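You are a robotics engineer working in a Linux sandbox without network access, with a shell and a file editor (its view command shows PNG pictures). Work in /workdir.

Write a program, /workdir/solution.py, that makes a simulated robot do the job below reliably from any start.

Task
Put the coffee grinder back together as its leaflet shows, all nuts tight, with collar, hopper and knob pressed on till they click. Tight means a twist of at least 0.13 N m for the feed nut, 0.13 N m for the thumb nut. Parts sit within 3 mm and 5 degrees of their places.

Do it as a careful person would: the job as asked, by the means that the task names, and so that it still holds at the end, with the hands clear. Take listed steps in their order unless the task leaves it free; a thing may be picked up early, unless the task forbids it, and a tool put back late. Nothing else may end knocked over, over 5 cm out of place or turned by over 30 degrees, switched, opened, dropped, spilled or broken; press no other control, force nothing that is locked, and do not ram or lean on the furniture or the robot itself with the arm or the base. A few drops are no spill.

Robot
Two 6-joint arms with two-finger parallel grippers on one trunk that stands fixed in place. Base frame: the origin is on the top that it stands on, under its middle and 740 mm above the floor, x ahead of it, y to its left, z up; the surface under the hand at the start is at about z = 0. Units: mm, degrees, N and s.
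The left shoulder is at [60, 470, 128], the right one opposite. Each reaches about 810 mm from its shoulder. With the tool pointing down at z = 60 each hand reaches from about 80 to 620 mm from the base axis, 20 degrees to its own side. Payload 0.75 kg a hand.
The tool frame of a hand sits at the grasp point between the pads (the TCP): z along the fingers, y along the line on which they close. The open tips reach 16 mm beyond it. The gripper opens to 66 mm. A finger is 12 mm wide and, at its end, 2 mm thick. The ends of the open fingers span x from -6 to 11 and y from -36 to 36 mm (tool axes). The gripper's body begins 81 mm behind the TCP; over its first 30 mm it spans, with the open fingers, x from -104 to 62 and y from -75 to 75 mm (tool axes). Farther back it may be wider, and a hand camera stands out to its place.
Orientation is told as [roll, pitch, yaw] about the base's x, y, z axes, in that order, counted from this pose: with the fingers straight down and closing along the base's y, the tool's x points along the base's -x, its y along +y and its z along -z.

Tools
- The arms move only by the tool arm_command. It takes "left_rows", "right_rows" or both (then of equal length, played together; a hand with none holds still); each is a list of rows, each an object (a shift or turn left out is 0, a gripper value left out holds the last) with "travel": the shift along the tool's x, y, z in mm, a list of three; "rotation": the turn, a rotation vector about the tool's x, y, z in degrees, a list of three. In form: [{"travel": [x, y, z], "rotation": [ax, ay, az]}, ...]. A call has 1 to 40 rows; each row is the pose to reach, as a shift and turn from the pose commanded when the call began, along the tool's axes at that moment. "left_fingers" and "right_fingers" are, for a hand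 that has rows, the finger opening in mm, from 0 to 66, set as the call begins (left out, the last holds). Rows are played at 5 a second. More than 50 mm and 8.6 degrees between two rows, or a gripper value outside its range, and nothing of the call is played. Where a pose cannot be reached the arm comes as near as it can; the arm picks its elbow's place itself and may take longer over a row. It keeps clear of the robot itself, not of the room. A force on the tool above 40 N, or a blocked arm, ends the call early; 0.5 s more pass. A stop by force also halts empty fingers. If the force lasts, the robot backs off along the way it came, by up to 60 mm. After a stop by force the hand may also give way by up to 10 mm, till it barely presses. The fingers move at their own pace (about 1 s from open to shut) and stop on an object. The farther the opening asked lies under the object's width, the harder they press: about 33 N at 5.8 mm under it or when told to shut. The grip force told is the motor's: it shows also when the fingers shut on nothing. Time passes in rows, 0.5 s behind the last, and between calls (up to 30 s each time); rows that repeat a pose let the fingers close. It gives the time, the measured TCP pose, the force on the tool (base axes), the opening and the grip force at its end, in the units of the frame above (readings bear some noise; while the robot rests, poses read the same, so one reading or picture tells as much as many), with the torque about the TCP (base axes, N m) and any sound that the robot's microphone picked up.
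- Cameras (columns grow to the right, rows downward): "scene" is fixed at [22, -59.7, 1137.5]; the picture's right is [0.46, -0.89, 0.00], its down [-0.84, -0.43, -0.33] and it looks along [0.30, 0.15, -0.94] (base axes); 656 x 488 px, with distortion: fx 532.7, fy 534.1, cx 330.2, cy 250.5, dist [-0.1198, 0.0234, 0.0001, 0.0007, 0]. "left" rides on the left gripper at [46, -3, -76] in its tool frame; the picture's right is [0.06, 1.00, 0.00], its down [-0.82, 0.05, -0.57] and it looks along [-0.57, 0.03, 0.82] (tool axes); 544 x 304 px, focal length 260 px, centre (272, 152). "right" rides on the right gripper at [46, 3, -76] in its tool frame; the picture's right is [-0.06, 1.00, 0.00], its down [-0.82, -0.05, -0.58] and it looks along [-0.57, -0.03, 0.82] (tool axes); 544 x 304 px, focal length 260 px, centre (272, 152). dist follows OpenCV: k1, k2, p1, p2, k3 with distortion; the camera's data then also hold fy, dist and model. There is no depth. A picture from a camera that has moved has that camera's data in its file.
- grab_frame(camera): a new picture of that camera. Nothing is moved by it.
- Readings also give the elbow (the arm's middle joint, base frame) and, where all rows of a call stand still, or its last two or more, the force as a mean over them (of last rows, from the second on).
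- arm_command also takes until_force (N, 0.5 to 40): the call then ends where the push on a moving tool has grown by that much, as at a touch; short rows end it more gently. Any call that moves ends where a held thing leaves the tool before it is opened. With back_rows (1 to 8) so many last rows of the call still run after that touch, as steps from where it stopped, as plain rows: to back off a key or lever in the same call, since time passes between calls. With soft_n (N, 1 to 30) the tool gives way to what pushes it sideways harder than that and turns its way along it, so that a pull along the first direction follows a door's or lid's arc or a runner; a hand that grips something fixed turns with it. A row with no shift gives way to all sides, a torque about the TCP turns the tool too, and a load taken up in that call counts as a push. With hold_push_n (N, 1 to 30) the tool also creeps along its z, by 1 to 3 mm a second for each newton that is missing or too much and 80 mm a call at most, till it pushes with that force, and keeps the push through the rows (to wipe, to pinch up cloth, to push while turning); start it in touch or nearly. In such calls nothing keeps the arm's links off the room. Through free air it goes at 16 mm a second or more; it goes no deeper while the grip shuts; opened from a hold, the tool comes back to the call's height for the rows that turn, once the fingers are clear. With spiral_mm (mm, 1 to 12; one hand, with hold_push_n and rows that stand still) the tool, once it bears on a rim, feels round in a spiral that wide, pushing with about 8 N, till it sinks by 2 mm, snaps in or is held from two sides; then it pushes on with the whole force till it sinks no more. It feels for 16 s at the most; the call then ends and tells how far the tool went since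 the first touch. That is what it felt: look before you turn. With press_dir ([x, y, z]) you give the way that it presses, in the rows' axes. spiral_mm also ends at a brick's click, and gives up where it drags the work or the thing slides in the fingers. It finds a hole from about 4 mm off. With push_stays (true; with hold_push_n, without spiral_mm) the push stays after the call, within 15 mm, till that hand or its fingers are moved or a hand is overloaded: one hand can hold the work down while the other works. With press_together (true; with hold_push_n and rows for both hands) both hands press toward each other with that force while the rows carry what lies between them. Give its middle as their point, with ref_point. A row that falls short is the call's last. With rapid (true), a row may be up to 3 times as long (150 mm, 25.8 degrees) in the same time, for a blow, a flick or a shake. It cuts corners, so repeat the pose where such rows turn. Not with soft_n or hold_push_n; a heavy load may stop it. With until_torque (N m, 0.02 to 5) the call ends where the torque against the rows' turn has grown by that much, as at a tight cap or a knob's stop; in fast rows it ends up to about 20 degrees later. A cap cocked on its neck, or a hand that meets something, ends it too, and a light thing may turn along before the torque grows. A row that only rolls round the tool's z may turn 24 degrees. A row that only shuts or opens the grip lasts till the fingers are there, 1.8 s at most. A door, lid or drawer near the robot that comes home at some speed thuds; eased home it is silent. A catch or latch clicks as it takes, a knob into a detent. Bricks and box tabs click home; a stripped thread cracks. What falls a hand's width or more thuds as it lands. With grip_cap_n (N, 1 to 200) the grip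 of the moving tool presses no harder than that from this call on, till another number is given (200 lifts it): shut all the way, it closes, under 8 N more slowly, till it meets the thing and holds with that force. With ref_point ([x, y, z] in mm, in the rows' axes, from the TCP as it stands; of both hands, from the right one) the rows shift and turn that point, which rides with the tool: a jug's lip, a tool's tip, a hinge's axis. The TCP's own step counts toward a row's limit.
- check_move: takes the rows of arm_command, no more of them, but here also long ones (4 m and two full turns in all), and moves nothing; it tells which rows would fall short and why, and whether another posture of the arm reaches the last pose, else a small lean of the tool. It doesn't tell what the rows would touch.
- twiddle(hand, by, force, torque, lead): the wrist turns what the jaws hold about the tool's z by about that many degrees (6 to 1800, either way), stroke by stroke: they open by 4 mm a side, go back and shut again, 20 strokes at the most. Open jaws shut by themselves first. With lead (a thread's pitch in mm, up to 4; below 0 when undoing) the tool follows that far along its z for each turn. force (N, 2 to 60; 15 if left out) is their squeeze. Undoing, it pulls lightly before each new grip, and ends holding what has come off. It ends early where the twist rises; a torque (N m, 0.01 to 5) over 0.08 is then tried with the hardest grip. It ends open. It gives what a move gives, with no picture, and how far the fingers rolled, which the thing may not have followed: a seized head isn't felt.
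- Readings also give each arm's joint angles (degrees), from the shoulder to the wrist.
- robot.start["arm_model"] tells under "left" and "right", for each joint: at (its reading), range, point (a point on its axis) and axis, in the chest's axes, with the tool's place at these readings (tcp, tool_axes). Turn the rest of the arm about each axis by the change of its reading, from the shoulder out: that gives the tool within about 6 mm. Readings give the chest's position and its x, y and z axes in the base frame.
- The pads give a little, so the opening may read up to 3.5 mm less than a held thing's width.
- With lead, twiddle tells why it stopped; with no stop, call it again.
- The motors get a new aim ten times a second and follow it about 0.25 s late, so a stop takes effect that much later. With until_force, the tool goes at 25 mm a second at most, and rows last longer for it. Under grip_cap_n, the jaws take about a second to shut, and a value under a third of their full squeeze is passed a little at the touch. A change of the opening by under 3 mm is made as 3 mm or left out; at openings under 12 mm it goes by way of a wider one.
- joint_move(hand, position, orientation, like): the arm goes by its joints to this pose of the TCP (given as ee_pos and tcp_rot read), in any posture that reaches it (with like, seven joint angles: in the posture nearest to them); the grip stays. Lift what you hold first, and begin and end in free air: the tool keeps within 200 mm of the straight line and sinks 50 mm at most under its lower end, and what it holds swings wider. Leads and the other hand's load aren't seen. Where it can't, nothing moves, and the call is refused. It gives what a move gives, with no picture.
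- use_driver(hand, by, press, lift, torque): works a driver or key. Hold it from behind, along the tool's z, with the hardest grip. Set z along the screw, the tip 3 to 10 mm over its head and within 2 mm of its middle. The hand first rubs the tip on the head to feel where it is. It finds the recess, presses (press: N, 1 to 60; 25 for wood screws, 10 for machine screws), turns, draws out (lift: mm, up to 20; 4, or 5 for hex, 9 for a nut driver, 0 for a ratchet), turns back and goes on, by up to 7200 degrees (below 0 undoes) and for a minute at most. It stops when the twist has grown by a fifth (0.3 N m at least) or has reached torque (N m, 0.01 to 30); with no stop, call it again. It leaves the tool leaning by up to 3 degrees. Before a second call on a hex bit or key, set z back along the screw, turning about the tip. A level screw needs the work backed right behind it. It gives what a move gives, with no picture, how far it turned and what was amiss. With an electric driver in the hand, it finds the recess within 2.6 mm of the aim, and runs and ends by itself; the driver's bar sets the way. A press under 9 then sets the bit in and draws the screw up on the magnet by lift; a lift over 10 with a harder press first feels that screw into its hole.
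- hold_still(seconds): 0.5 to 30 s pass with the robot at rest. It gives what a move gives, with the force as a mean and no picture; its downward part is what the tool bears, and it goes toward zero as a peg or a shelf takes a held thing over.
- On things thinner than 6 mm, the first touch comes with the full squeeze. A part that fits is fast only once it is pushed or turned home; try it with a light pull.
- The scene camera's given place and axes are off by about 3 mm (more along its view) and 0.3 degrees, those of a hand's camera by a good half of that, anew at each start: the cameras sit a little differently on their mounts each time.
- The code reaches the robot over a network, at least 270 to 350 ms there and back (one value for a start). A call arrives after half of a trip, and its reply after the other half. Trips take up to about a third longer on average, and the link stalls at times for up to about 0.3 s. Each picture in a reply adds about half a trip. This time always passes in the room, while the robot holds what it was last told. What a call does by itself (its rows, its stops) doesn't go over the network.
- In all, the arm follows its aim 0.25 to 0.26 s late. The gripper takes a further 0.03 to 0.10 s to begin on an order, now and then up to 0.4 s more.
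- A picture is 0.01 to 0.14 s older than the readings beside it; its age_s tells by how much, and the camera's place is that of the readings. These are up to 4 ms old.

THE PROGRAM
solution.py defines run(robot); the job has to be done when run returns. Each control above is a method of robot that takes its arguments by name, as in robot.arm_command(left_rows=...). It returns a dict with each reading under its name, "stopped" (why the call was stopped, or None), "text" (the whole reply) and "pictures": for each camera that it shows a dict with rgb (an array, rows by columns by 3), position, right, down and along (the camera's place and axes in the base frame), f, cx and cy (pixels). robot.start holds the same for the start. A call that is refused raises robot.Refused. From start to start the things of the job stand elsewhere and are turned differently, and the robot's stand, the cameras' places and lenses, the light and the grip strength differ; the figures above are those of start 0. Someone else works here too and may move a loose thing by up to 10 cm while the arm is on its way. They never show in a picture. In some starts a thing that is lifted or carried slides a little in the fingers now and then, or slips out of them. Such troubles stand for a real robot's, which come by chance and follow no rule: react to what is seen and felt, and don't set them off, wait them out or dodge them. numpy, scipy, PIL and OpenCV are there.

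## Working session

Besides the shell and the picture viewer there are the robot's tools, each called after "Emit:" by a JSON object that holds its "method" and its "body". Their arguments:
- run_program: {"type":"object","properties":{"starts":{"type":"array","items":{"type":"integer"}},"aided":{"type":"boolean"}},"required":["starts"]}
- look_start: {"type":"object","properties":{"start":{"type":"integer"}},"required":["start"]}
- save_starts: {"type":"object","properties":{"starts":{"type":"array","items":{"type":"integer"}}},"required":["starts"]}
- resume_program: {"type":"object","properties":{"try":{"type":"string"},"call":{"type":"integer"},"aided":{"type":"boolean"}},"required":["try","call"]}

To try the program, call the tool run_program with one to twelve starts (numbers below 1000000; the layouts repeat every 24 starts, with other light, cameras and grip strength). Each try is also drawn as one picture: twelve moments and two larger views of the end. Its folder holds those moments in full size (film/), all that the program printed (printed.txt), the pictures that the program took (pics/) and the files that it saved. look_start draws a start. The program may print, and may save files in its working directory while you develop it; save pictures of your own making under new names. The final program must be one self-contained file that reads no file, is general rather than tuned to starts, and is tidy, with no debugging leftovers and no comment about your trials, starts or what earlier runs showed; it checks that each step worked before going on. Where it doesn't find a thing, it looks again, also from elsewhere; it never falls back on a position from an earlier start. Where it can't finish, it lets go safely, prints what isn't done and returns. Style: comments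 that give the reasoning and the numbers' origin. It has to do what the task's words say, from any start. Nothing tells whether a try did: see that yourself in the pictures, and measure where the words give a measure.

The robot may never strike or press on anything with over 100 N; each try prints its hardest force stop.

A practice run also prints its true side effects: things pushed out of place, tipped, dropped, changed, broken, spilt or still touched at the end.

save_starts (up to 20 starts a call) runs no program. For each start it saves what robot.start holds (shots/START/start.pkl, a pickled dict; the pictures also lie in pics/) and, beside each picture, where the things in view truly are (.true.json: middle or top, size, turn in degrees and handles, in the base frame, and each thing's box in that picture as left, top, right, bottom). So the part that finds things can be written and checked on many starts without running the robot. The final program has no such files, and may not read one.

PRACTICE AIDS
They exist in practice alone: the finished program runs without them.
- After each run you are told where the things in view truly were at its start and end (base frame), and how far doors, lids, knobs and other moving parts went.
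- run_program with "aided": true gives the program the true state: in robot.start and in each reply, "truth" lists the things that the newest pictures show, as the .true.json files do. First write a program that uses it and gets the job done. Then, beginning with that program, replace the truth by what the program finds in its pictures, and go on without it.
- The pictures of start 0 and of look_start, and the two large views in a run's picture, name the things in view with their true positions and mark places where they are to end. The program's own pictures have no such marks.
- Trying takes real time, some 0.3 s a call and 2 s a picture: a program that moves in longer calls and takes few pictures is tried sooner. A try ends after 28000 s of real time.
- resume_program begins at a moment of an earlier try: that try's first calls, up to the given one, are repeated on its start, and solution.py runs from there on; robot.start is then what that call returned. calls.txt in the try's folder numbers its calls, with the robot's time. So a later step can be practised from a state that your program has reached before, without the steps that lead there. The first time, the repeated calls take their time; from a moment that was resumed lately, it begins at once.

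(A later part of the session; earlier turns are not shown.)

```bash
cd /workdir; ls; wc -l src/*.py dev/*.py; cat solution.py; ls runs | tail -20
```

```text
dev
lst.py
mont.py
pics
runs
shots
solution.py
src
start0
   149 src/a_head.py
   208 src/b_camera.py
    60 src/c_room.py
   345 src/d_arm.py
   215 src/e_shape.py
   113 src/f_parts.py
   292 src/g_find.py
   172 src/h_plan.py
   636 src/i_job.py
     3 dev/build.py
    70 dev/calib.py
    19 dev/common.py
    16 dev/cons.py
    26 dev/cover.py
    85 dev/dbg.py
    57 dev/dims.py
    25 dev/dims2.py
    67 dev/dims3.py
    21 dev/dims4.py
     8 dev/ed.py
    44 dev/ex.py
    65 dev/finger.py
    41 dev/fit1.py
    28 dev/fit2.py
    11 dev/fit3.py
    17 dev/fit4.py
    11 dev/fit5.py
    24 dev/fit6.py
     9 dev/fit7.py
    33 dev/fr.py
     9 dev/geo.py
     8 dev/heard.py
    32 dev/kin.py
    16 dev/m.py
    16 dev/names.py
    18 dev/plot.py
    10 dev/prep.py
  2193 dev/prog.py
    17 dev/rec.py
    16 dev/show.py
    13 dev/stats.py
    12 dev/t_b.py
    28 dev/t_cal.py
     6 dev/t_cup.py
    11 dev/t_det.py
     7 dev/t_det2.py
    22 dev/t_hold.py
     7 dev/t_map.py
    10 dev/t_pins.py
    21 dev/t_plan.py
    26 dev/t_plan2.py
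    30 dev/t_rep.py
    15 dev/t_room.py
    16 dev/t_up.py
     9 dev/t_w.py
  5438 total
import sys; sys.path.insert(0,'/workdir/dev')
from dbg import *
def run(robot):
    prog.run(setup(robot))
033_start0
033_start1
033_start10
033_start11
033_start18
033_start2
033_start3
033_start4
033_start5
033_start6
033_start7
033_start8
034_start0
034_start1
034_start11
034_start18
034_start2
034_start5
034_start7
034_start8
```

```bash
cd /workdir; cat src/i_job.py
```

```text
# ------------------------------------------------------------------- the job

# Where the hands look from, and their turn and lean there: five ways at each station show
# the whole table and bring out every joint's error.
STATIONS = {"left": ((250, 440), (430, 300), (180, 240), (290, 100)),
            "right": ((280, -280), (400, -170), (190, -150))}
GLANCES = ((-120, 5), (-65, -15), (-10, 10), (45, -12), (100, 12))
PARKS = {"left": pose((250, 410, 310), tool_axes(0)), "right": pose((250, -470, 310), tool_axes(0))}
# Till the room has been seen: everything under 200 mm, and the nearest that walls may be.
UNSEEN = Solids(STAND, [(pose((300, 0, 100)), (300, 700, 100)),
                        (pose((300, 675, 400)), (900, 100, 900)),
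                        (pose((810, 0, 400)), (100, 900, 900))])


# With the hand upright over a stud, the elbow is nearly straight at 525 mm from the shoulder.
EASY_REACH = 512
# Where a part is aimed, try after try: the holes have a millimetre or so of play.
ASIDE = [0 * UP] * 2 + [1.4 * level(a) for a in (0, 120, 240)] + [
    2.4 * level(a) for a in (60, 180, 300, 0, 120, 240)]


def farthest_stud(base):
    return np.linalg.norm(apply(base, [(*stud, 0) for stud in STUDS])[:, :2]
                          - SHOULDER["left"][:2], axis=1).max()


class Lost(Failed):
    """A part isn't where it was thought to be."""


class Job:
    def __init__(self, robot):
        self.arms = [Arm(robot, side) for side in ("left", "right")]
        self.left, self.right = self.arms
        self.room, self.grinder, self.loose, self.rounds = UNSEEN, None, [], 0
        self.unchecked = []  # the part that has been brought to its seat, till that is seen

    def solids(self, without=None):
        around = self.room + Solids([c for thing in self.loose if thing is not without
                                     for c in thing.cylinders()])
        return around + self.grinder.solids() if self.grinder else around

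    def park(self, arm):
        if np.linalg.norm(arm.tool[:3, 3] - PARKS[arm.side][:3, 3]) > 40:
            arm.travel(PARKS[arm.side], self.solids(), 66)

    def use(self, arm):
        """Only one arm at a time works over the table."""
        for other in self.arms:
            if other is not arm:
                self.park(other)

    # ---- looking

    def survey(self):
        """Pictures of the whole table; each round takes them from a little elsewhere."""
        views, solids = [], self.solids()
        aside = min(self.rounds, 1) * 25 * level(137 * self.rounds)
        self.rounds += 1
        for arm, mirror in ((self.right, 1), (self.left, -1)):
            self.use(arm)
            for k, station in enumerate(STATIONS[arm.side]):
                outward = heading(station - SHOULDER[arm.side][:2]) + 0.7 * aside[0]
                for turned, lean in GLANCES[::1 if k % 2 else -1]:
                    for height in (270, 310):
                        T = pose(aside + (*station, height), tool_axes(outward + mirror * turned, lean))
                        q = arm.solve(T)
                        if q is not None and arm.gap(q, solids, 66) > 15:
                            arm.travel(T, solids, 66)
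                            views.append(arm.look())
                            break
        return views

    def missing(self):
        """The kinds of the parts that are neither in the grinder nor known on the table."""
        wanted = [kind for kind, _ in STEPS]
        for thing in self.grinder.parts + self.unchecked + self.loose:
            wanted.remove(thing.kind)
        return wanted

    def find(self, table, views, fallen):
        """Look for the missing parts among the lumps that nothing known accounts for."""
        lumps = [(point, radius) for point, radius in table.blobs(self.solids())
                 if radius < 70 and point[1] > self.tape - 60]
        self.loose += find_parts(table, lumps, self.missing(), self.loose, views,
                                 [self.grinder.screen], fallen)

    def begin(self):
        views = self.survey()
        for arm in self.arms:
            own = [view for view in views if view.arm is arm]
            seat_camera(arm, own)
            arm.white = np.median([np.median(view.rgb[view.free > 0], 0) for view in own], 0)
        calibrate(self.arms, views)
        table = TableMap(views)
        self.tape, self.room = table.room()
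        self.grinder = Grinder(find_base(table, views, BASE))
        self.find(table, views, False)
        refine(self.arms, views, self.grinder, self.loose)

    def look_again(self):
        """Survey the table anew, for what has been moved or has fallen."""
        views = self.survey()
        table, screens = TableMap(views), [self.grinder.screen]
        self.grinder.pose = find_base(table, views, self.grinder.shape)
        for thing in list(self.loose):
            near = best_views(views, thing.middle, thing.shape.radius, screens, 6)
            score = near and search(thing.shape, [thing.pose], near, grid(3, 1), screens)[1]
            if near and (score < 0.3 or off_colour(thing.kind, thing.pose, near) > 2.5):
                note("gone", thing.kind.name, score)
                self.loose.remove(thing)
        count = len(self.loose)
        self.find(table, views, True)
        for thing in self.loose[count:]:
            note("found", thing.kind.name, thing.middle, thing.tilt)

    def locate(self, thing, view, reach=6):
        """Measure a loose thing anew in a close picture."""
        screens = [self.grinder.screen] + [
            other.screen for other in self.loose
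            if other is not thing and np.linalg.norm(other.middle - thing.middle) < 120]
        poses = [thing.pose]
        if thing.tilt > 20 or not thing.kind.round:
            yaws = [-10, -5, 0, 5, 10] + ([170, 180, 190] if thing.tilt > 20 else [])
            poses = [pose(thing.middle, turn(yaw * UP)) @ shifted(thing.pose, -thing.middle)
                     for yaw in yaws]
        T, score = search(thing.shape, poses, [view], grid(reach, 1), screens)
        T, share, _ = fit(thing.shape, T, [view], (2, 2, 0.3, 0, 0, 4), screens)
        note("locate", thing.kind.name, score, share, T[:3, 3] - thing.pose[:3, 3],
             off_colour(thing.kind, T, [view]), view=view, items=[(thing.shape, T)])
        if min(score, share) < 0.25:
            raise Lost(f"the {thing.kind.name} is not where it was")
        thing.pose = T

    def locate_grinder(self, views, screens=(), reach=14, swing=9):
        """Measure the grinder anew. It is taken to have been pushed aside, by up to that reach
        and swing, only where the pictures agree clearly better with that."""
        grinder = self.grinder
        if sum(len(outline_in(view, *grinder.screen, screens)[0]) for view in views) < 40:
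            return  # too little of it is in view to tell anything
        middle = grinder.pose @ pose(PLATE_MIDDLE)
        T, score = search(grinder.shape, [grinder.pose], views, grid(5, 1), screens)
        pushed = search(grinder.shape, [middle @ upright(0, 0, 0, yaw) @ pose(-PLATE_MIDDLE)
                                        for yaw in np.linspace(-swing, swing, 13)],
                        views, grid(reach, reach / 9), screens)
        if pushed[1] > max(score + 0.1, 0.38):
            T, score = pushed
        T, share, error = fit(grinder.shape, T, views, (2, 2, 0.5, 0, 0, 1), screens)
        note("grinder", score, share, T[:3, 3] - grinder.pose[:3, 3],
             wrap(heading(T[:, 0]) - heading(grinder.pose[:, 0])), error[[0, 1, 2, 5]], pushed[1],
             view=views[0], items=[(grinder.shape, T)] + list(screens), screens=screens)
        if score < 0.25:
            raise Lost("the grinder is not where it was")
        grinder.pose = T

    def views_of(self, arm, point, count):
        """Pictures of a place at the grinder, from several sides."""
        solids, views, back = self.solids(), [], inv(self.grinder.pose)
        self.use(arm)
        outward = heading(point - SHOULDER[arm.side])
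        for lean, turned in itertools.product((0, 15, -20, 30, 45), (0, 50, -50, 100, -100)):
            T = arm.aim(point, 200, tool_axes(outward + turned, lean))
            q, eye = arm.solve(T), apply(T, arm.mount[:3, 3])
            hidden = self.grinder.shape.hits(apply(back, eye), apply(back, [point]))[0] < 0.9
            if len(views) < count and q is not None and not hidden and arm.gap(q, solids, 66) > 15:
                arm.travel(T, solids, 66)
                views.append(arm.look())
        if not views:
            raise Lost("the hand can't get a look at the grinder")
        return views

    def measure_hold(self, arm, view, loose=False):
        """Measure where a part sits in the hand. Tells whether it is to be seen there.

        The pads keep it in their middle plane. Just taken, it still stands on the table and
        can only be a little aside. Once it hangs loose it may slide along the pads, mostly
        down, and swing or spin between them; one camera can't tell a small slide from a shift
        aside, so the first measure holds till another agrees clearly better.
        """
        kind, now, across = arm.held.kind, view.tool @ arm.hold, view.tool[:3, 1]
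        axes = np.column_stack([np.cross(across, UP), across, UP])
        if loose:
            pivot = apply(view.tool, GRIP)
            turns = np.array(list(itertools.product(
                range(-21, 22, 3), [0] if kind.round else range(-12, 13, 3))))
            shifts = np.array(list(itertools.product(np.arange(-5, 5.1, 0.5), [0], range(-12, 7))))
            costs = (np.abs(turns) @ [0.004, 0.003])[:, None] + np.abs(shifts) @ [0.03, 0, 0.006]
            T, score = search(kind.shape, [
                pose(pivot, turn(swing * across)) @ shifted(now, -pivot) @ upright(0, 0, 0, spin)
                for swing, spin in turns], [view], shifts @ axes.T, (), costs + 0.08 * (costs > 0))
            if np.allclose(T, now):
                note("held", kind.name, score, arm.width, view=view, items=[(kind.shape, T)])
                return score > 0.17
        else:
            T, _ = search(kind.shape, [now], [view], np.outer(np.arange(-3, 3.1, 0.5), axes[:, 0]))
        spread = (1, 0.5, 1.5, 1, 3, 1.5) if loose else (1.5, 0.5, 0.5, 0.7, 0.7, 1.5)
        T, share, _ = fit(kind.shape, T, [view], spread, axes=axes)
        score = search(kind.shape, [T], [view], np.zeros((1, 3)))[1]
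        note("hold", kind.name, score, share, (inv(view.tool) @ T - arm.hold)[:3, 3],
             turn_of((inv(view.tool) @ T)[:3, :3] @ arm.hold[:3, :3].T), arm.width, "SLID" * loose, view=view, items=[(kind.shape, T)])
        if score > 0.2:
            arm.carry(arm.held, inv(view.tool) @ T)
        return score > 0.2

    def shows(self, kind, seat, views):
        """Whether the pictures show such a part in its seat, or resting just over it."""
        grinder = self.grinder
        self.locate_grinder(views, [(kind.shape, grinder.pose @ seat)])
        poses = [grinder.pose @ shifted(seat, z * UP) for z in np.linspace(-1, kind.rest + 2, 4)]
        T, score = search(kind.shape, poses, views, grid(2, 0.5), [grinder.screen])
        T, share, _ = fit(kind.shape, T, views, (1, 1, 1, 1, 1, 1), [grinder.screen])
        note("inspect", kind.name, score, share, off_colour(kind, T, views), (inv(grinder.pose) @ T - seat)[:3, 3],
             angle_between(T[:3, 2], UP), view=views[0], items=[(kind.shape, T)], screens=[grinder.screen])
        # Some empty seats have edges just where the part's would be, but not its colour.
        return score - 0.04 * max(off_colour(kind, T, views) - 1, 0) > 0.26 and share > 0.39

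    # ---- taking and setting down

    def take(self, arm, grasp):
        """Pick a loose thing up."""
        thing = grasp.thing
        self.use(arm)
        arm.travel(grasp.backed(), self.solids(), grasp.opening)
        self.locate(thing, arm.look())
        arm.line(grasp.backed(12))
        arm.settle(grasp.backed(12), GRIP, 1.5, 3.0, 2.0, 2)
        arm.line(grasp.tool, pace=0.3)
        arm.settle(grasp.tool, GRIP, 1.0, 0.9, 2.0, 3)
        arm.fingers(0)
        note("shut", arm.width, grasp.width, inv(grasp.tool)[:3] @ arm.tool[:, 3])
        if not -4 < arm.width - grasp.width < 2.5:
            self.let_go(arm, grasp.opening, grasp.backed()[:3, 3] - arm.tool[:3, 3])
            raise Lost(f"the fingers did not close on the {thing.kind.name}")
        hold = inv(arm.tool) @ thing.pose
        hold[1, 3] -= apply(hold, [0, 0, grasp.height])[1]
        self.loose.remove(thing)
        arm.carry(thing, hold)
        if not self.measure_hold(arm, arm.look()):
            raise Lost(f"the {thing.kind.name} is not to be seen in the hand")
        arm.line(shifted(arm.tool, 30 * UP), pace=0.4)

    def lower(self, arm, tool, entry=0.0, beyond=5.0):
        """Lower the hand toward a pose till it is there or rests on something. Returns the
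        height that is left.

        A millimetre of lead makes 0.8 N. The lead is short till the part is past the rim at
        that entry height: a harder push there would swing it round in the fingers.
        """
        left, resting_for = (arm.tool - tool)[2, 3], 0
        while resting_for < 2 and left > 0.5 - beyond:
            arm.sink(min(6 if left > entry - 3.5 else 11, left + beyond))
            before, left = left, (arm.tool - tool)[2, 3]
            note("lower", (arm.tool - tool)[:3, 3], arm.force)
            # On a rim the hand still creeps on, by a millimetre or so for each push.
            resting_for = resting_for + 1 if before - left < 1.4 else 0
            if resting_for and left < 1.5:
                break
        return left

    def let_go(self, arm, opening, way_out):
        arm.relax()
        arm.fingers(opening)
        arm.carry(None)
        arm.line(shifted(arm.tool, way_out), pace=0.4)

    def spots(self, arm, taker, thing, solids):
        """Bare places that both this arm and the taker reach well, the best first."""
        points = np.array([(x, y, 15, 0) for x in range(90, 480, 10) for y in range(-200, 560, 10)])
        room = np.minimum(solids.gaps(points), solids.gaps(points + [0, 0, thing.shape.height, 0]))
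        room -= thing.shape.radius
        own, far = (np.linalg.norm(points[:, :2] - SHOULDER[each.side][:2], axis=1)
                    for each in (arm, taker))
        good = (np.minimum(room, 70) - 0.25 * np.maximum(own - 470, 0) - 0.4 * np.maximum(far - 470, 0)
                - 0.5 * np.maximum(260 - far, 0)
                - 0.3 * np.maximum(180 - np.linalg.norm(points[:, :2], axis=1), 0)  # the pole
                - 0.03 * np.linalg.norm(points[:, :2] - thing.middle[:2], axis=1))
        found = []
        for k in np.argsort(-good):
            if room[k] > 20 and far[k] < 545 and all(
                    np.linalg.norm(points[k, :2] - other) > 45 for other, _ in found):
                found.append((points[k, :2], 0.1 * (good[k] - 70)))
< truncated lines 283-344 >
...s = rests(self.arms, arm.held.kind, spots, tilt, solids)
                    goal = best_rest(arm, goals, solids, arm.hold @ pose((0, 0, -drop)), arm.width)[1]
                    if goal is not None:
                        self.set_down(arm, goal)
                        break
                else:
                    raise Failed(f"there is no room to set the {arm.held.kind.name} down")
            elif arm.gap(arm.q, self.solids(), arm.width) < 15:
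                self.let_go(arm, min(66, arm.width + 6), -30 * arm.tool[:3, 2])
            arm.carry(None)

    # ---- making room for the nuts

    def plan_slide(self):
        """The best way to push the base toward the left shoulder: the hand's first pose, the
        shift, the room that this takes and the things that stand in it."""
        arm, grinder, plans = self.right, self.grinder, []
        fixed = self.room + grinder.solids()
        for angle, swung in itertools.product(range(80, 151, 10), (0, -12)):
            way = level(angle)
            length = next((s for s in range(0, 200, 5) if farthest_stud(
                shifted(grinder.pose, s * way)) < EASY_REACH - 15), None)
            if length is None:
                continue
            # The open fingers cradle the tower 35 mm over the table, too low to tip the base;
            # the hand leans till its body clears the tower's top.
            R = tool_axes(angle + swung, 55)
            tool = pose(grinder.pose[:3, 3] - 51 * way + 35 * UP - R @ GRIP, R)
            stops = [s * way for s in np.linspace(0, length, 5)]
            plates = [shifted(grinder.pose @ pose(PLATE_MIDDLE), by) for by in stops]
            corners = apply(shifted(grinder.pose, stops[-1]), PLATE_CORNERS)
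            good = min(merit(arm, [shifted(tool, by - 15 * way) for by in (0, 40 * UP)], fixed, 50, 5),
                       merit(arm, [shifted(tool, stops[-1])], self.room, 50, 5))
            good -= 0.3 * max(45 - self.room.gaps(np.column_stack([corners, np.zeros(4)])).min(), 0)
            if good > -np.inf:
                swept = (shadow([shifted(tool, by) for by in [-20 * way] + stops], 50)
                         + Solids(boxes=[(T, (*PLATE_HALF + 8, 200)) for T in plates]))
                blocking = self.in_the_way(swept)
                plans.append((good - 5 * len(blocking) - 0.05 * length + 0.25 * swung,
                              tool, stops[-1], swept, blocking))
        if not plans:
            raise Failed("the base can't be pushed into the left hand's reach")
        return max(plans, key=lambda p: p[0])[1:]

    def slide_base(self):
        """A nut is turned with the hand upright, which shortens its reach. Where the studs are
        too far for that, the right hand pushes the base nearer."""
        for _ in range(14):
            if farthest_stud(self.grinder.pose) < EASY_REACH:
                return
            tool, shift, swept, blocking = self.plan_slide()
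            note("slide", shift, heading(tool[:3, 2]), [t.kind.name for t in blocking])
            if blocking:
                self.stage(blocking[0], self.left, swept)
                continue
            arm, way = self.right, unit(shift)
            self.use(arm)
            arm.travel(shifted(tool, 40 * UP - 15 * way), self.solids(), 50)
            arm.line(shifted(tool, -12 * way), pace=0.4)
            mark(self, "push", tool=tool, shift=shift)
            gone, length = -8.0, np.linalg.norm(shift)
            for _ in range(40):
                # Each call adds what the soft joints fell short by, till the base gives way.
                arm.line(shifted(tool, (gone + 12) * way), pace=0.3, strain=arm.strain)
                gone = (apply(arm.tool, GRIP) - apply(tool, GRIP)) @ way
                note("push", gone, apply(arm.tool, GRIP) - apply(tool, GRIP) - gone * way,
                     turn_of(arm.tool[:3, :3] @ tool[:3, :3].T), arm.force, np.degrees(arm.strain))
                if gone > length - 6 or np.linalg.norm(arm.force) > 36:
                    break
            self.grinder.pose = shifted(self.grinder.pose, apply(arm.tool, GRIP) * [1, 1, 0]
                                        + 50 * way - self.grinder.pose[:3, 3])
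            arm.line(shifted(arm.tool, -16 * way), pace=0.3)
            arm.line(shifted(arm.tool, 50 * UP - 10 * way), pace=0.4)
            self.locate_grinder(self.views_of(self.left, apply(self.grinder.pose, TOWER_TOP * UP), 3),
                                reach=27, swing=21)
        raise Failed("the base can't be pushed into the left hand's reach")

    # ---- the leaflet's steps

    def worker(self, kind, seat):
        """The arm that suits a seat best, its merit with the best of holds, and its pose there."""
        solids, plans = self.room + self.grinder.solids(), []
        for arm, lean in itertools.product(self.arms, (0,) if kind in NUTS else LEANS):
            hold = Grasp(Thing(kind, seat), 0, lean, kind.grip_height, kind.grip_width).hold
            plans.append((arm, *best_seating(arm, kind, self.grinder, seat, solids, hold, kind.grip_width)))
        # Most parts lie on the left hand's side.
        best = max(plans, key=lambda p: p[1] + 3 * (p[0] is self.left))
        if best[2] is None:
            raise Failed(f"no hand can get at the {kind.name}'s place")
        return best

    def fetch(self, arm, kind, seat, ideal):
        """Take a part of that kind in a way that suits its seat about as well as the ideal one.
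        Returns the hand's pose at the seat."""
        for moves in range(7):
            things = [thing for thing in self.loose if thing.kind is kind]
            if not things:
                raise Lost(f"no {kind.name} is to be seen")
            plans = [(-np.inf, None, None)]
            for thing in (thing for thing in things if thing.tilt < 20):
                solids = self.solids(thing)
                options = [g for g in grasps(arm, thing, solids) if not (kind in NUTS and g.lean)]
                plans.append(best_pair(options, functools.partial(
                    best_seating, arm, kind, self.grinder, seat, solids)))
            good, grasp, tool = max(plans, key=lambda p: p[0])
            # A poorer hold is put up with only where moving the part about has not helped.
            if grasp and (good - grasp.merit > ideal - 4.5 or moves > 1):
                note("fetch", kind.name, arm.side, good - grasp.merit, ideal, grasp.yaw, grasp.lean, grasp.merit,
                     heading(-tool[:, 0]))
                self.take(arm, grasp)
                return tool
            self.stage(min(things, key=lambda t: (
                t.tilt > 20, np.linalg.norm(t.middle - SHOULDER[arm.side]))), arm)
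        raise Failed(f"the {kind.name} can't be taken so that it can be put in")

    def sight(self, arm, seat, planned):
        """Measure the held part and the grinder in one picture, so that what the arm is off by
        cancels. Returns the hand's pose that seats the part."""
        view, kind = arm.look(), arm.held.kind
        seen = self.measure_hold(arm, view, loose=True)
        self.locate_grinder([view], [(kind.shape, view.tool @ arm.hold)])
        tool = aligned(self.grinder.pose @ seat, arm.hold, planned, kind.round) @ inv(arm.hold)
        if not seen or angle_between(tool[:3, 2], planned[:3, 2]) > 15:
            raise Lost(f"the {kind.name} has slipped too far in the fingers")
        return tool

    def insert(self, arm, seat, planned):
        """Lower the held part into its place; where it lands on a rim, try again a little aside.
        Returns how high over its seat it rests."""
        kind = arm.held.kind
        arm.travel(way_in(kind, self.grinder, planned)[0], self.solids())
        for aside in ASIDE:
            tool = shifted(self.sight(arm, seat, planned), aside)
            over = shifted(tool, (kind.entry + 4) * UP)
            arm.line(over, pace=0.4)
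            arm.settle(over, arm.hold[:3, 3], 0.6, 2.0, 1.0, 6)
            note("over", (arm.tool - tool)[:3, 3], turn_of(arm.tool[:3, :3] @ tool[:3, :3].T))
            if kind is BURR:
                left = kind.rest + self.lower(arm, shifted(tool, kind.rest * UP), 0, 1)
            else:
                left = self.lower(arm, tool, kind.entry)
            note("rests", kind.name, left, arm.clicked)
            # A plain part that is well into its place falls the rest of the way.
            if left < max(kind.rest + 2.2, 0 if kind.rest else min(kind.entry - 5, 7)):
                return left
            arm.line(shifted(over, 6 * UP), pace=0.4)
        raise Lost(f"the {kind.name} does not go into its place")

    def bear_down(self, arm, point):
        """Push harder and harder, till there is a click, the hand sinks without one, or the
        force is near that which stops the arm."""
        force, spare, top = 4.0, 4.0, arm.tool[2, 3]
        while not arm.clicked and force < 30 and spare > 1 and top - arm.tool[2, 3] < 4.5:
            force += min(spare, 4)
            arm.push(force, point)
            spare = 37 - np.linalg.norm(arm.force)
            note("press", force, arm.tool[2, 3] - top, arm.force, arm.clicked)

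    def press(self, arm, kind, seat):
        """Press the part in the hand home. Where it slides in the fingers before it clicks,
        their tips push on its top."""
        point, R = (self.grinder.pose @ seat)[:3, 3], arm.tool[:3, :3]
        if not getattr(self, "tips_only", 0):
            self.bear_down(arm, point)
        if arm.clicked:
            return
        on_top = pose(point + (kind.rest + kind.shape.height) * UP - R @ TIPS, R)
        over = shifted(on_top, 7 * UP)
        self.let_go(arm, min(66, kind.grip_width + 4), (over - arm.tool)[2, 3] * UP + 3 * UP)
        arm.fingers(PRESSED[kind])
        arm.settle(over, TIPS, 0.6, 2.0, 1.0, 6)
        self.lower(arm, on_top, beyond=3)
        self.bear_down(arm, point)
        arm.line(shifted(on_top, 10 * UP), pace=0.4)
        if not arm.clicked:
            raise Failed(f"the {kind.name} does not click")

    def screw(self, arm, kind, seat, height):
        """Run down the nut that the hand holds on its thread, that high over its seat, and
        tighten it."""
        nut = (self.grinder.pose @ seat)[:3, 3]

        def grip_anew(at, point):
            arm.relax()
            arm.fingers(kind.grip_width + 9)
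            arm.roll(at, 22)
            R = tool_axes(heading(-arm.tool[:3, 0]))
            T = pose(nut + (max(height, 0) + kind.grip_height) * UP - R @ point, R)
            arm.settle(T, point, 0.8, 1.5, 1.5)
            arm.fingers(0)
            note("grip", inv(T)[:3] @ arm.tool[:, 3], arm.width)

        arm.push(2, nut)
        for _ in range(16):
            before = np.degrees(arm.q[5])
            seated = arm.roll(160, 16, until_torque=0.14)
            height -= PITCH * (np.degrees(arm.q[5]) - before) / 360
            note("stroke", np.degrees(arm.q[5]) - before, height, seated, arm.reply["left_torque"][2])
            if seated:
                # Off their middle the pads squeeze the nut out before the twist is reached.
                grip_anew(-50, GRIP)
                stopped = arm.roll(50, 3, GRIP, until_torque=0.18)
                note("tighten", np.degrees(arm.q[5]) + 50, stopped, arm.reply["left_torque"][2])
                if stopped and arm.twist(0.19, GRIP):
                    return
            grip_anew(-160, NUT_GRIP)
        raise Failed(f"the {kind.name} does not get tight")

    def put_in(self, kind, seat):
        """One step of the leaflet."""
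        arm, ideal, tool = self.worker(kind, seat)
        opening = min(66, kind.grip_width + 4)

        def shows_from_afar():
            middle = apply(self.grinder.pose @ seat, [0, 0, kind.shape.height])
            return self.shows(kind, seat, self.views_of(arm, middle, 3))

        swept = shadow(way_in(kind, self.grinder, tool), opening)
        for _ in range(6):
            for thing in self.in_the_way(swept)[:1]:
                self.stage(thing, arm, swept)
        before = self.grinder.pose
        unchecked, self.unchecked = self.unchecked, []
        if kind in self.missing() and shows_from_afar():
            # It has fallen into its place, or was left there at a mishap.
            height = kind.rest / 2
            if kind not in (*NUTS, *PRESSED):
                return self.grinder.add(Thing(kind, seat))
            tool = shifted(self.grinder.pose @ inv(before) @ tool, height * UP)
            arm.travel(shifted(tool, 30 * UP), self.solids(), opening + 4)
            arm.line(shifted(tool, 5 * UP), pace=0.3)
            arm.settle(tool, GRIP, 0.8, 1.5, 1.5)
            arm.fingers(0)
        elif unchecked:
            raise Lost(f"the {kind.name} has left its place")
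        else:
            tool = self.fetch(arm, kind, seat, ideal)
            mark(self, "fetched", tool=tool)
            height = self.insert(arm, seat, tool)
            arm.carry(None)  # whatever befalls now, the part stays where it is
        self.unchecked = [Thing(kind, seat)]
        mark(self, "touch", left=height)
        if kind in NUTS:
            self.screw(arm, kind, seat, height)
        elif kind in PRESSED:
            self.press(arm, kind, seat)
        self.let_go(arm, opening, way_out(kind, arm.tool))
        solids = self.solids() + Solids(kind.shape.cylinders(self.grinder.pose @ seat))
        arm.fingers(next((width for width in (66, 54, 42) if arm.gap(arm.q, solids, width) > 6), opening))
        if not (self.shows(kind, seat, [arm.look()]) or shows_from_afar()):
            raise Lost(f"the {kind.name} is not to be seen in its place")
        self.grinder.add(self.unchecked.pop())
        arm.clicked = False
        mark(self, "seated")

    def persist(self, step, *arguments):
        """Do a step; after a mishap, look round and begin it anew."""
        for tries_left in range(4, -1, -1):
            try:
                return step(*arguments)
            except (Lost, Stopped) as mishap:
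                note("MISHAP", mishap, show=True)
                if not tries_left:
                    raise
            self.free_hands()
            self.look_again()
            mark(self, "again")

    def assemble(self):
        self.persist(self.slide_base)
        for kind, seat in STEPS[len(self.grinder.parts):]:
            self.persist(self.put_in, kind, seat)

    def withdraw(self):
        self.free_hands()
        for arm in self.arms:
            self.park(arm)


def run(robot):
    job = Job(robot)
    try:
        job.begin()
        mark(job, "begun")
        job.assemble()
        print("The grinder is put together.")
    except (Failed, robot.Refused) as trouble:
        done = len(job.grinder.parts) if job.grinder else 0
        print(f"Stopped: {trouble}. Not put in:", ", ".join(kind.name for kind, _ in STEPS[done:]))
    try:
        job.withdraw()
    except (Failed, robot.Refused) as trouble:
        print(f"The hands are not clear: {trouble}.")
```

```bash
cd /workdir; sed -n 280,348p src/i_job.py; cat src/a_head.py src/c_room.py
```

```text
            if room[k] > 20 and far[k] < 545 and all(
                    np.linalg.norm(points[k, :2] - other) > 45 for other, _ in found):
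                found.append((points[k, :2], 0.1 * (good[k] - 70)))
                if len(found) == 12:
                    break
        return found

    def set_down(self, arm, goal):
        """Put what the hand holds on the table."""
        thing = arm.held
        arm.travel(shifted(goal @ inv(arm.hold), 25 * UP), self.solids())
        self.measure_hold(arm, arm.look(), loose=True)
        tool = aligned(goal, arm.hold, arm.tool) @ inv(arm.hold)
        arm.line(shifted(tool, 6 * UP), pace=0.4)
        arm.settle(shifted(tool, 6 * UP), GRIP, 2.0, 3.0, 1.5, 2)
        self.lower(arm, tool, beyond=2.5)
        thing.pose = shifted(goal, (arm.tool - tool)[:3, 3] * [1, 1, 0])
        self.let_go(arm, min(66, arm.width + 11), -45 * arm.tool[:3, 2])
        self.loose.append(thing)

    def in_the_way(self, swept, but=None):
        return [thing for thing in self.loose if thing is not but
                and swept.gaps(moved(thing.pose, load_of(thing.shape, np.eye(4)))).min() < 8]

    def stage(self, thing, taker, keep_clear=Solids(), patience=2):
        """One move toward having a thing stand where the taker can take it from above.

        Where no hand can stand it up at once, it is laid where that will be easy; where no
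        hand gets at it, a neighbour is moved away.
        """
        solids = self.solids(thing)
        for tilt in (0, 90) if thing.tilt > 20 else (0,):
            plans = []
            for arm in self.arms:
                spots = self.spots(arm, taker, thing, solids + keep_clear)
                rate = functools.partial(
                    best_rest, arm, rests(self.arms, thing.kind, spots, tilt, solids), solids)
                plans.append((*best_pair(grasps(arm, thing, solids), rate), arm))
            good, grasp, goal, arm = max(plans, key=lambda p: p[0])
            if grasp:
                note("stage", thing.kind.name, arm.side, good, grasp.yaw, grasp.lean, grasp.width, goal[:3, 3], tilt)
                self.take(arm, grasp)
                return self.set_down(arm, goal)
        options = []
        for arm in self.arms if patience else ():
            for grasp in grasps(arm, thing, self.room + self.grinder.solids()):
                swept = shadow(grasp.way, grasp.opening)
                blocking = self.in_the_way(swept, thing)
                if blocking:
                    options.append((grasp.merit - 6 * len(blocking), blocking[0], swept))
        if not options:
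            raise Failed(f"no hand can bring the {thing.kind.name} nearer")
        _, neighbour, swept = max(options, key=lambda o: o[0])
        self.stage(neighbour, self.left, keep_clear + swept, patience - 1)

    def free_hands(self):
        """After a mishap: get clear of things, and set down what is still held."""
        for arm in self.arms:
            if arm.held and arm.width > 3:
                arm.line(shifted(arm.tool, 35 * UP), pace=0.4)
                solids = self.solids()
                spots = self.spots(arm, arm, arm.held, solids)
                # A part that has swung in the fingers may have to be let go a little too high.
                for tilt, drop in itertools.product(arm.held.kind.rests, (0, 4)):
                    goals = rests(self.arms, arm.held.kind, spots, tilt, solids)
                    goal = best_rest(arm, goals, solids, arm.hold @ pose((0, 0, -drop)), arm.width)[1]
                    if goal is not None:
                        self.set_down(arm, goal)
                        break
"""Put the coffee grinder back together, step by step as its leaflet shows.

Units are mm, degrees and newtons; joint angles alone are in radians. A pose is
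a 4 x 4 matrix in the base frame.
"""
import functools
import itertools

import cv2
import numpy as np
from scipy.optimize import least_squares, linear_sum_assignment
from scipy.spatial.transform import Rotation


class Failed(Exception):
    """A step can't be done; the text says why."""


# ------------------------------------------------------------------ geometry

UP = np.array([0.0, 0.0, 1.0])
TOOL_DOWN = np.diag([-1.0, 1.0, -1.0])  # the tool's axes at roll = pitch = yaw = 0


def unit(v):
    return v / (np.linalg.norm(v, axis=-1, keepdims=True) + 1e-12)


def rot_y(a):
    c, s = np.cos(a), np.sin(a)
    return np.array([[c, 0, s], [0, 1, 0], [-s, 0, c]])


def rot_z(a):
    c, s = np.cos(a), np.sin(a)
    return np.array([[c, -s, 0], [s, c, 0], [0, 0, 1]])


def turn(vector):
    """The rotation matrix of a rotation vector in degrees."""
    return cv2.Rodrigues(np.radians(np.asarray(vector, float)))[0]


def turn_of(R):
    """The rotation vector of a matrix, in degrees."""
    return Rotation.from_matrix(R).as_rotvec(degrees=True)


def pose(p=(0, 0, 0), R=np.eye(3)):
    T = np.eye(4)
    T[:3, :3], T[:3, 3] = R, p
    return T


def upright(x, y, z=0.0, yaw=0.0):
    return pose((x, y, z), rot_z(np.radians(yaw)))


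def inv(T):
    return pose(-T[:3, :3].T @ T[:3, 3], T[:3, :3].T)


def apply(T, points):
    return np.asarray(points, float) @ T[:3, :3].T + T[:3, 3]


def shifted(T, by):
    return pose(T[:3, 3] + by, T[:3, :3])


def heading(v):
    return np.degrees(np.arctan2(v[1], v[0]))


def level(angle):
    """The level unit vector with that heading."""
    return np.array([np.cos(np.radians(angle)), np.sin(np.radians(angle)), 0.0])


def wrap(angle, period=360.0):
    return (angle + period / 2) % period - period / 2


def angle_between(a, b):
    return np.degrees(np.arccos(np.clip(unit(a) @ unit(b), -1, 1)))


def tool_axes(yaw, lean=0.0):
    """Fingers down, closing level; lean > 0 swings the tips ahead, toward the yaw, and
    the camera, which rides behind them, down."""
    return rot_z(np.radians(yaw)) @ rot_y(np.radians(-lean)) @ TOOL_DOWN


# ---------------------------------------------------------------- kinematics
# Link lengths are those of robot.start["arm_model"] with all joints turned to zero.

SHOULDER = {"left": np.array([60.0, 470.0, 128.0]), "right": np.array([60.0, -470.0, 128.0])}
UPPER_ARM = np.array([59.55, 0.0, 300.0])
FOREARM = 300.0
HAND = 199.7  # wrist to TCP


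def joints_of(side, angles):
    """Six angles from the seven told: the third is a dummy, and the left arm is mirrored."""
    q = np.radians(np.array(angles, float)[[0, 1, 3, 4, 5, 6]])
    if side == "left":
        q[[0, 3, 5]] *= -1
    return q


def links(side, q):
    """Elbow, wrist, tool pose and the six joint axes."""
    R1 = rot_z(q[0])
    R2 = R1 @ rot_y(q[1])
    R3 = R2 @ rot_y(q[2])
    R4 = R3 @ rot_z(q[3])
    R6 = R4 @ rot_y(q[4]) @ rot_z(q[5])
    elbow = SHOULDER[side] + R2 @ UPPER_ARM
    wrist = elbow + FOREARM * R3[:, 2]
    axes = np.array([UP, R1[:, 1], R1[:, 1], R3[:, 2], R4[:, 1], R6[:, 2]])
    return elbow, wrist, pose(wrist + HAND * R6[:, 2], R6), axes


def forward(side, q):
    return links(side, q)[2]


def jacobian(side, q, point):
    """Shift (mm) of a point that rides with the tool, and turn (degrees), per joint."""
    elbow, wrist, _, axes = links(side, q)
    pivots = np.array([SHOULDER[side], SHOULDER[side], elbow, wrist, wrist, wrist])
    return np.vstack([np.cross(axes, point - pivots).T, np.degrees(axes.T)])


def inverse(side, T):
    """The joint angles with the elbow up and the wrist bent down, or None out of reach."""
    w = T[:3, 3] - HAND * T[:3, 2] - SHOULDER[side]
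    upper, kink = np.linalg.norm(UPPER_ARM), np.arctan2(UPPER_ARM[0], UPPER_ARM[2])
    c = (w @ w - upper ** 2 - FOREARM ** 2) / (2 * upper * FOREARM)
    if abs(c) > 1:
        return None
    bend = np.arccos(c)
    waist = np.arctan2(w[1], w[0])
    shoulder = (np.arctan2(np.hypot(w[0], w[1]), w[2]) - kink
                - np.arctan2(FOREARM * np.sin(bend), upper + FOREARM * c))
    M = (rot_z(waist) @ rot_y(shoulder + bend + kink)).T @ T[:3, :3]
    return np.array([waist, shoulder, bend + kink, np.arctan2(M[1, 2], M[0, 2]),
                     np.arccos(np.clip(M[2, 2], -1, 1)), np.arctan2(M[2, 1], -M[2, 0])])


# ----------------------------------------------------------------- obstacles
# The robot is a cloud of balls (rows of x, y, z, radius); the room is upright cylinders
# (rows of x, y, radius, bottom, top) and boxes (pose of the middle, half sizes).


def ball_grid(xs, ys, zs, radius):
    return np.array([(x, y, z, radius) for x in xs for y in ys for z in zs], float)


# A finger's cross-sections along the tool's z: (z, x from, x to, y from, y to, ball).
FINGER_SECTIONS = ((15.5, -1.4, 8.8, 0, 2, 1), (11, -3, 9.6, 0.4, 4, 1.5),
                   (5, -5, 10.7, 1, 7, 2), (-2, -8, 12, 1.8, 10.5, 3),
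                   (-10, -11, 13.5, 2.6, 14.5, 4), (-19, -14.5, 15.5, 3.5, 19, 5),
                   (-30, -18.5, 20, 4.7, 21, 6), (-43, -24, 27, 6, 24, 8),
                   (-57, -26, 30, 6, 26, 9), (-72, -26, 24, 6, 28, 10))
FINGER_BALLS = np.vstack([ball_grid(np.linspace(x0 + r, x1 - r, 4), (y0 + r, y1 - r), [z], r)
                          for z, x0, x1, y0, y1, r in FINGER_SECTIONS])
# The body, after the robot's data: rail, camera, the block across from it, motor.
BODY_BALLS = np.vstack([ball_grid([-10, 10], np.linspace(-58, 58, 6), [-97], 18),
                        ball_grid([44], [-6, 6], [-92], 19),
                        ball_grid([-86, -64, -42], [-10, 10], [-100, -116], 20),
                        ball_grid([0], [0], [-125, -160, -195], 38)])


def hand_balls(width):
    fingers = [(FINGER_BALLS + [0, width / 2, 0, 0]) * [1, side, 1, 1] for side in (-1, 1)]
    return np.vstack(fingers + [BODY_BALLS])


def moved(T, balls):
    return np.column_stack([apply(T, balls[:, :3]), balls[:, 3]])


# The scene camera's pole with its foot, and the two arms' feet.
STAND = [(0, 0, 55, 0, 120), (0, 0, 30, 0, 1200)] + [
    (*p[:2], radius, 0, top) for p in SHOULDER.values() for radius, top in ((108, 80), (65, 170))]


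class Solids:
    def __init__(self, cylinders=(), boxes=()):
        self.cylinders = np.array(cylinders, float).reshape(-1, 5)
        self.boxes = list(boxes)

    def __add__(self, other):
        return Solids(np.vstack([self.cylinders, other.cylinders]), self.boxes + other.boxes)

    def gaps(self, balls):
        """Each ball's distance to the nearest solid, below zero where they overlap."""
        gap = np.full(len(balls), 500.0)
        if len(self.cylinders):
            x, y, radius, bottom, top = self.cylinders.T
            out = np.hypot(balls[:, :1] - x, balls[:, 1:2] - y) - radius
            up = np.maximum(bottom - balls[:, 2:3], balls[:, 2:3] - top)
            gap = np.where((out > 0) & (up > 0), np.hypot(out, up), np.maximum(out, up)).min(1)
        for T, half in self.boxes:
            d = np.abs((balls[:, :3] - T[:3, 3]) @ T[:3, :3]) - half
            gap = np.minimum(gap, np.linalg.norm(np.maximum(d, 0), axis=1)
                             + np.minimum(d.max(1), 0))
        return gap - balls[:, 3]
```

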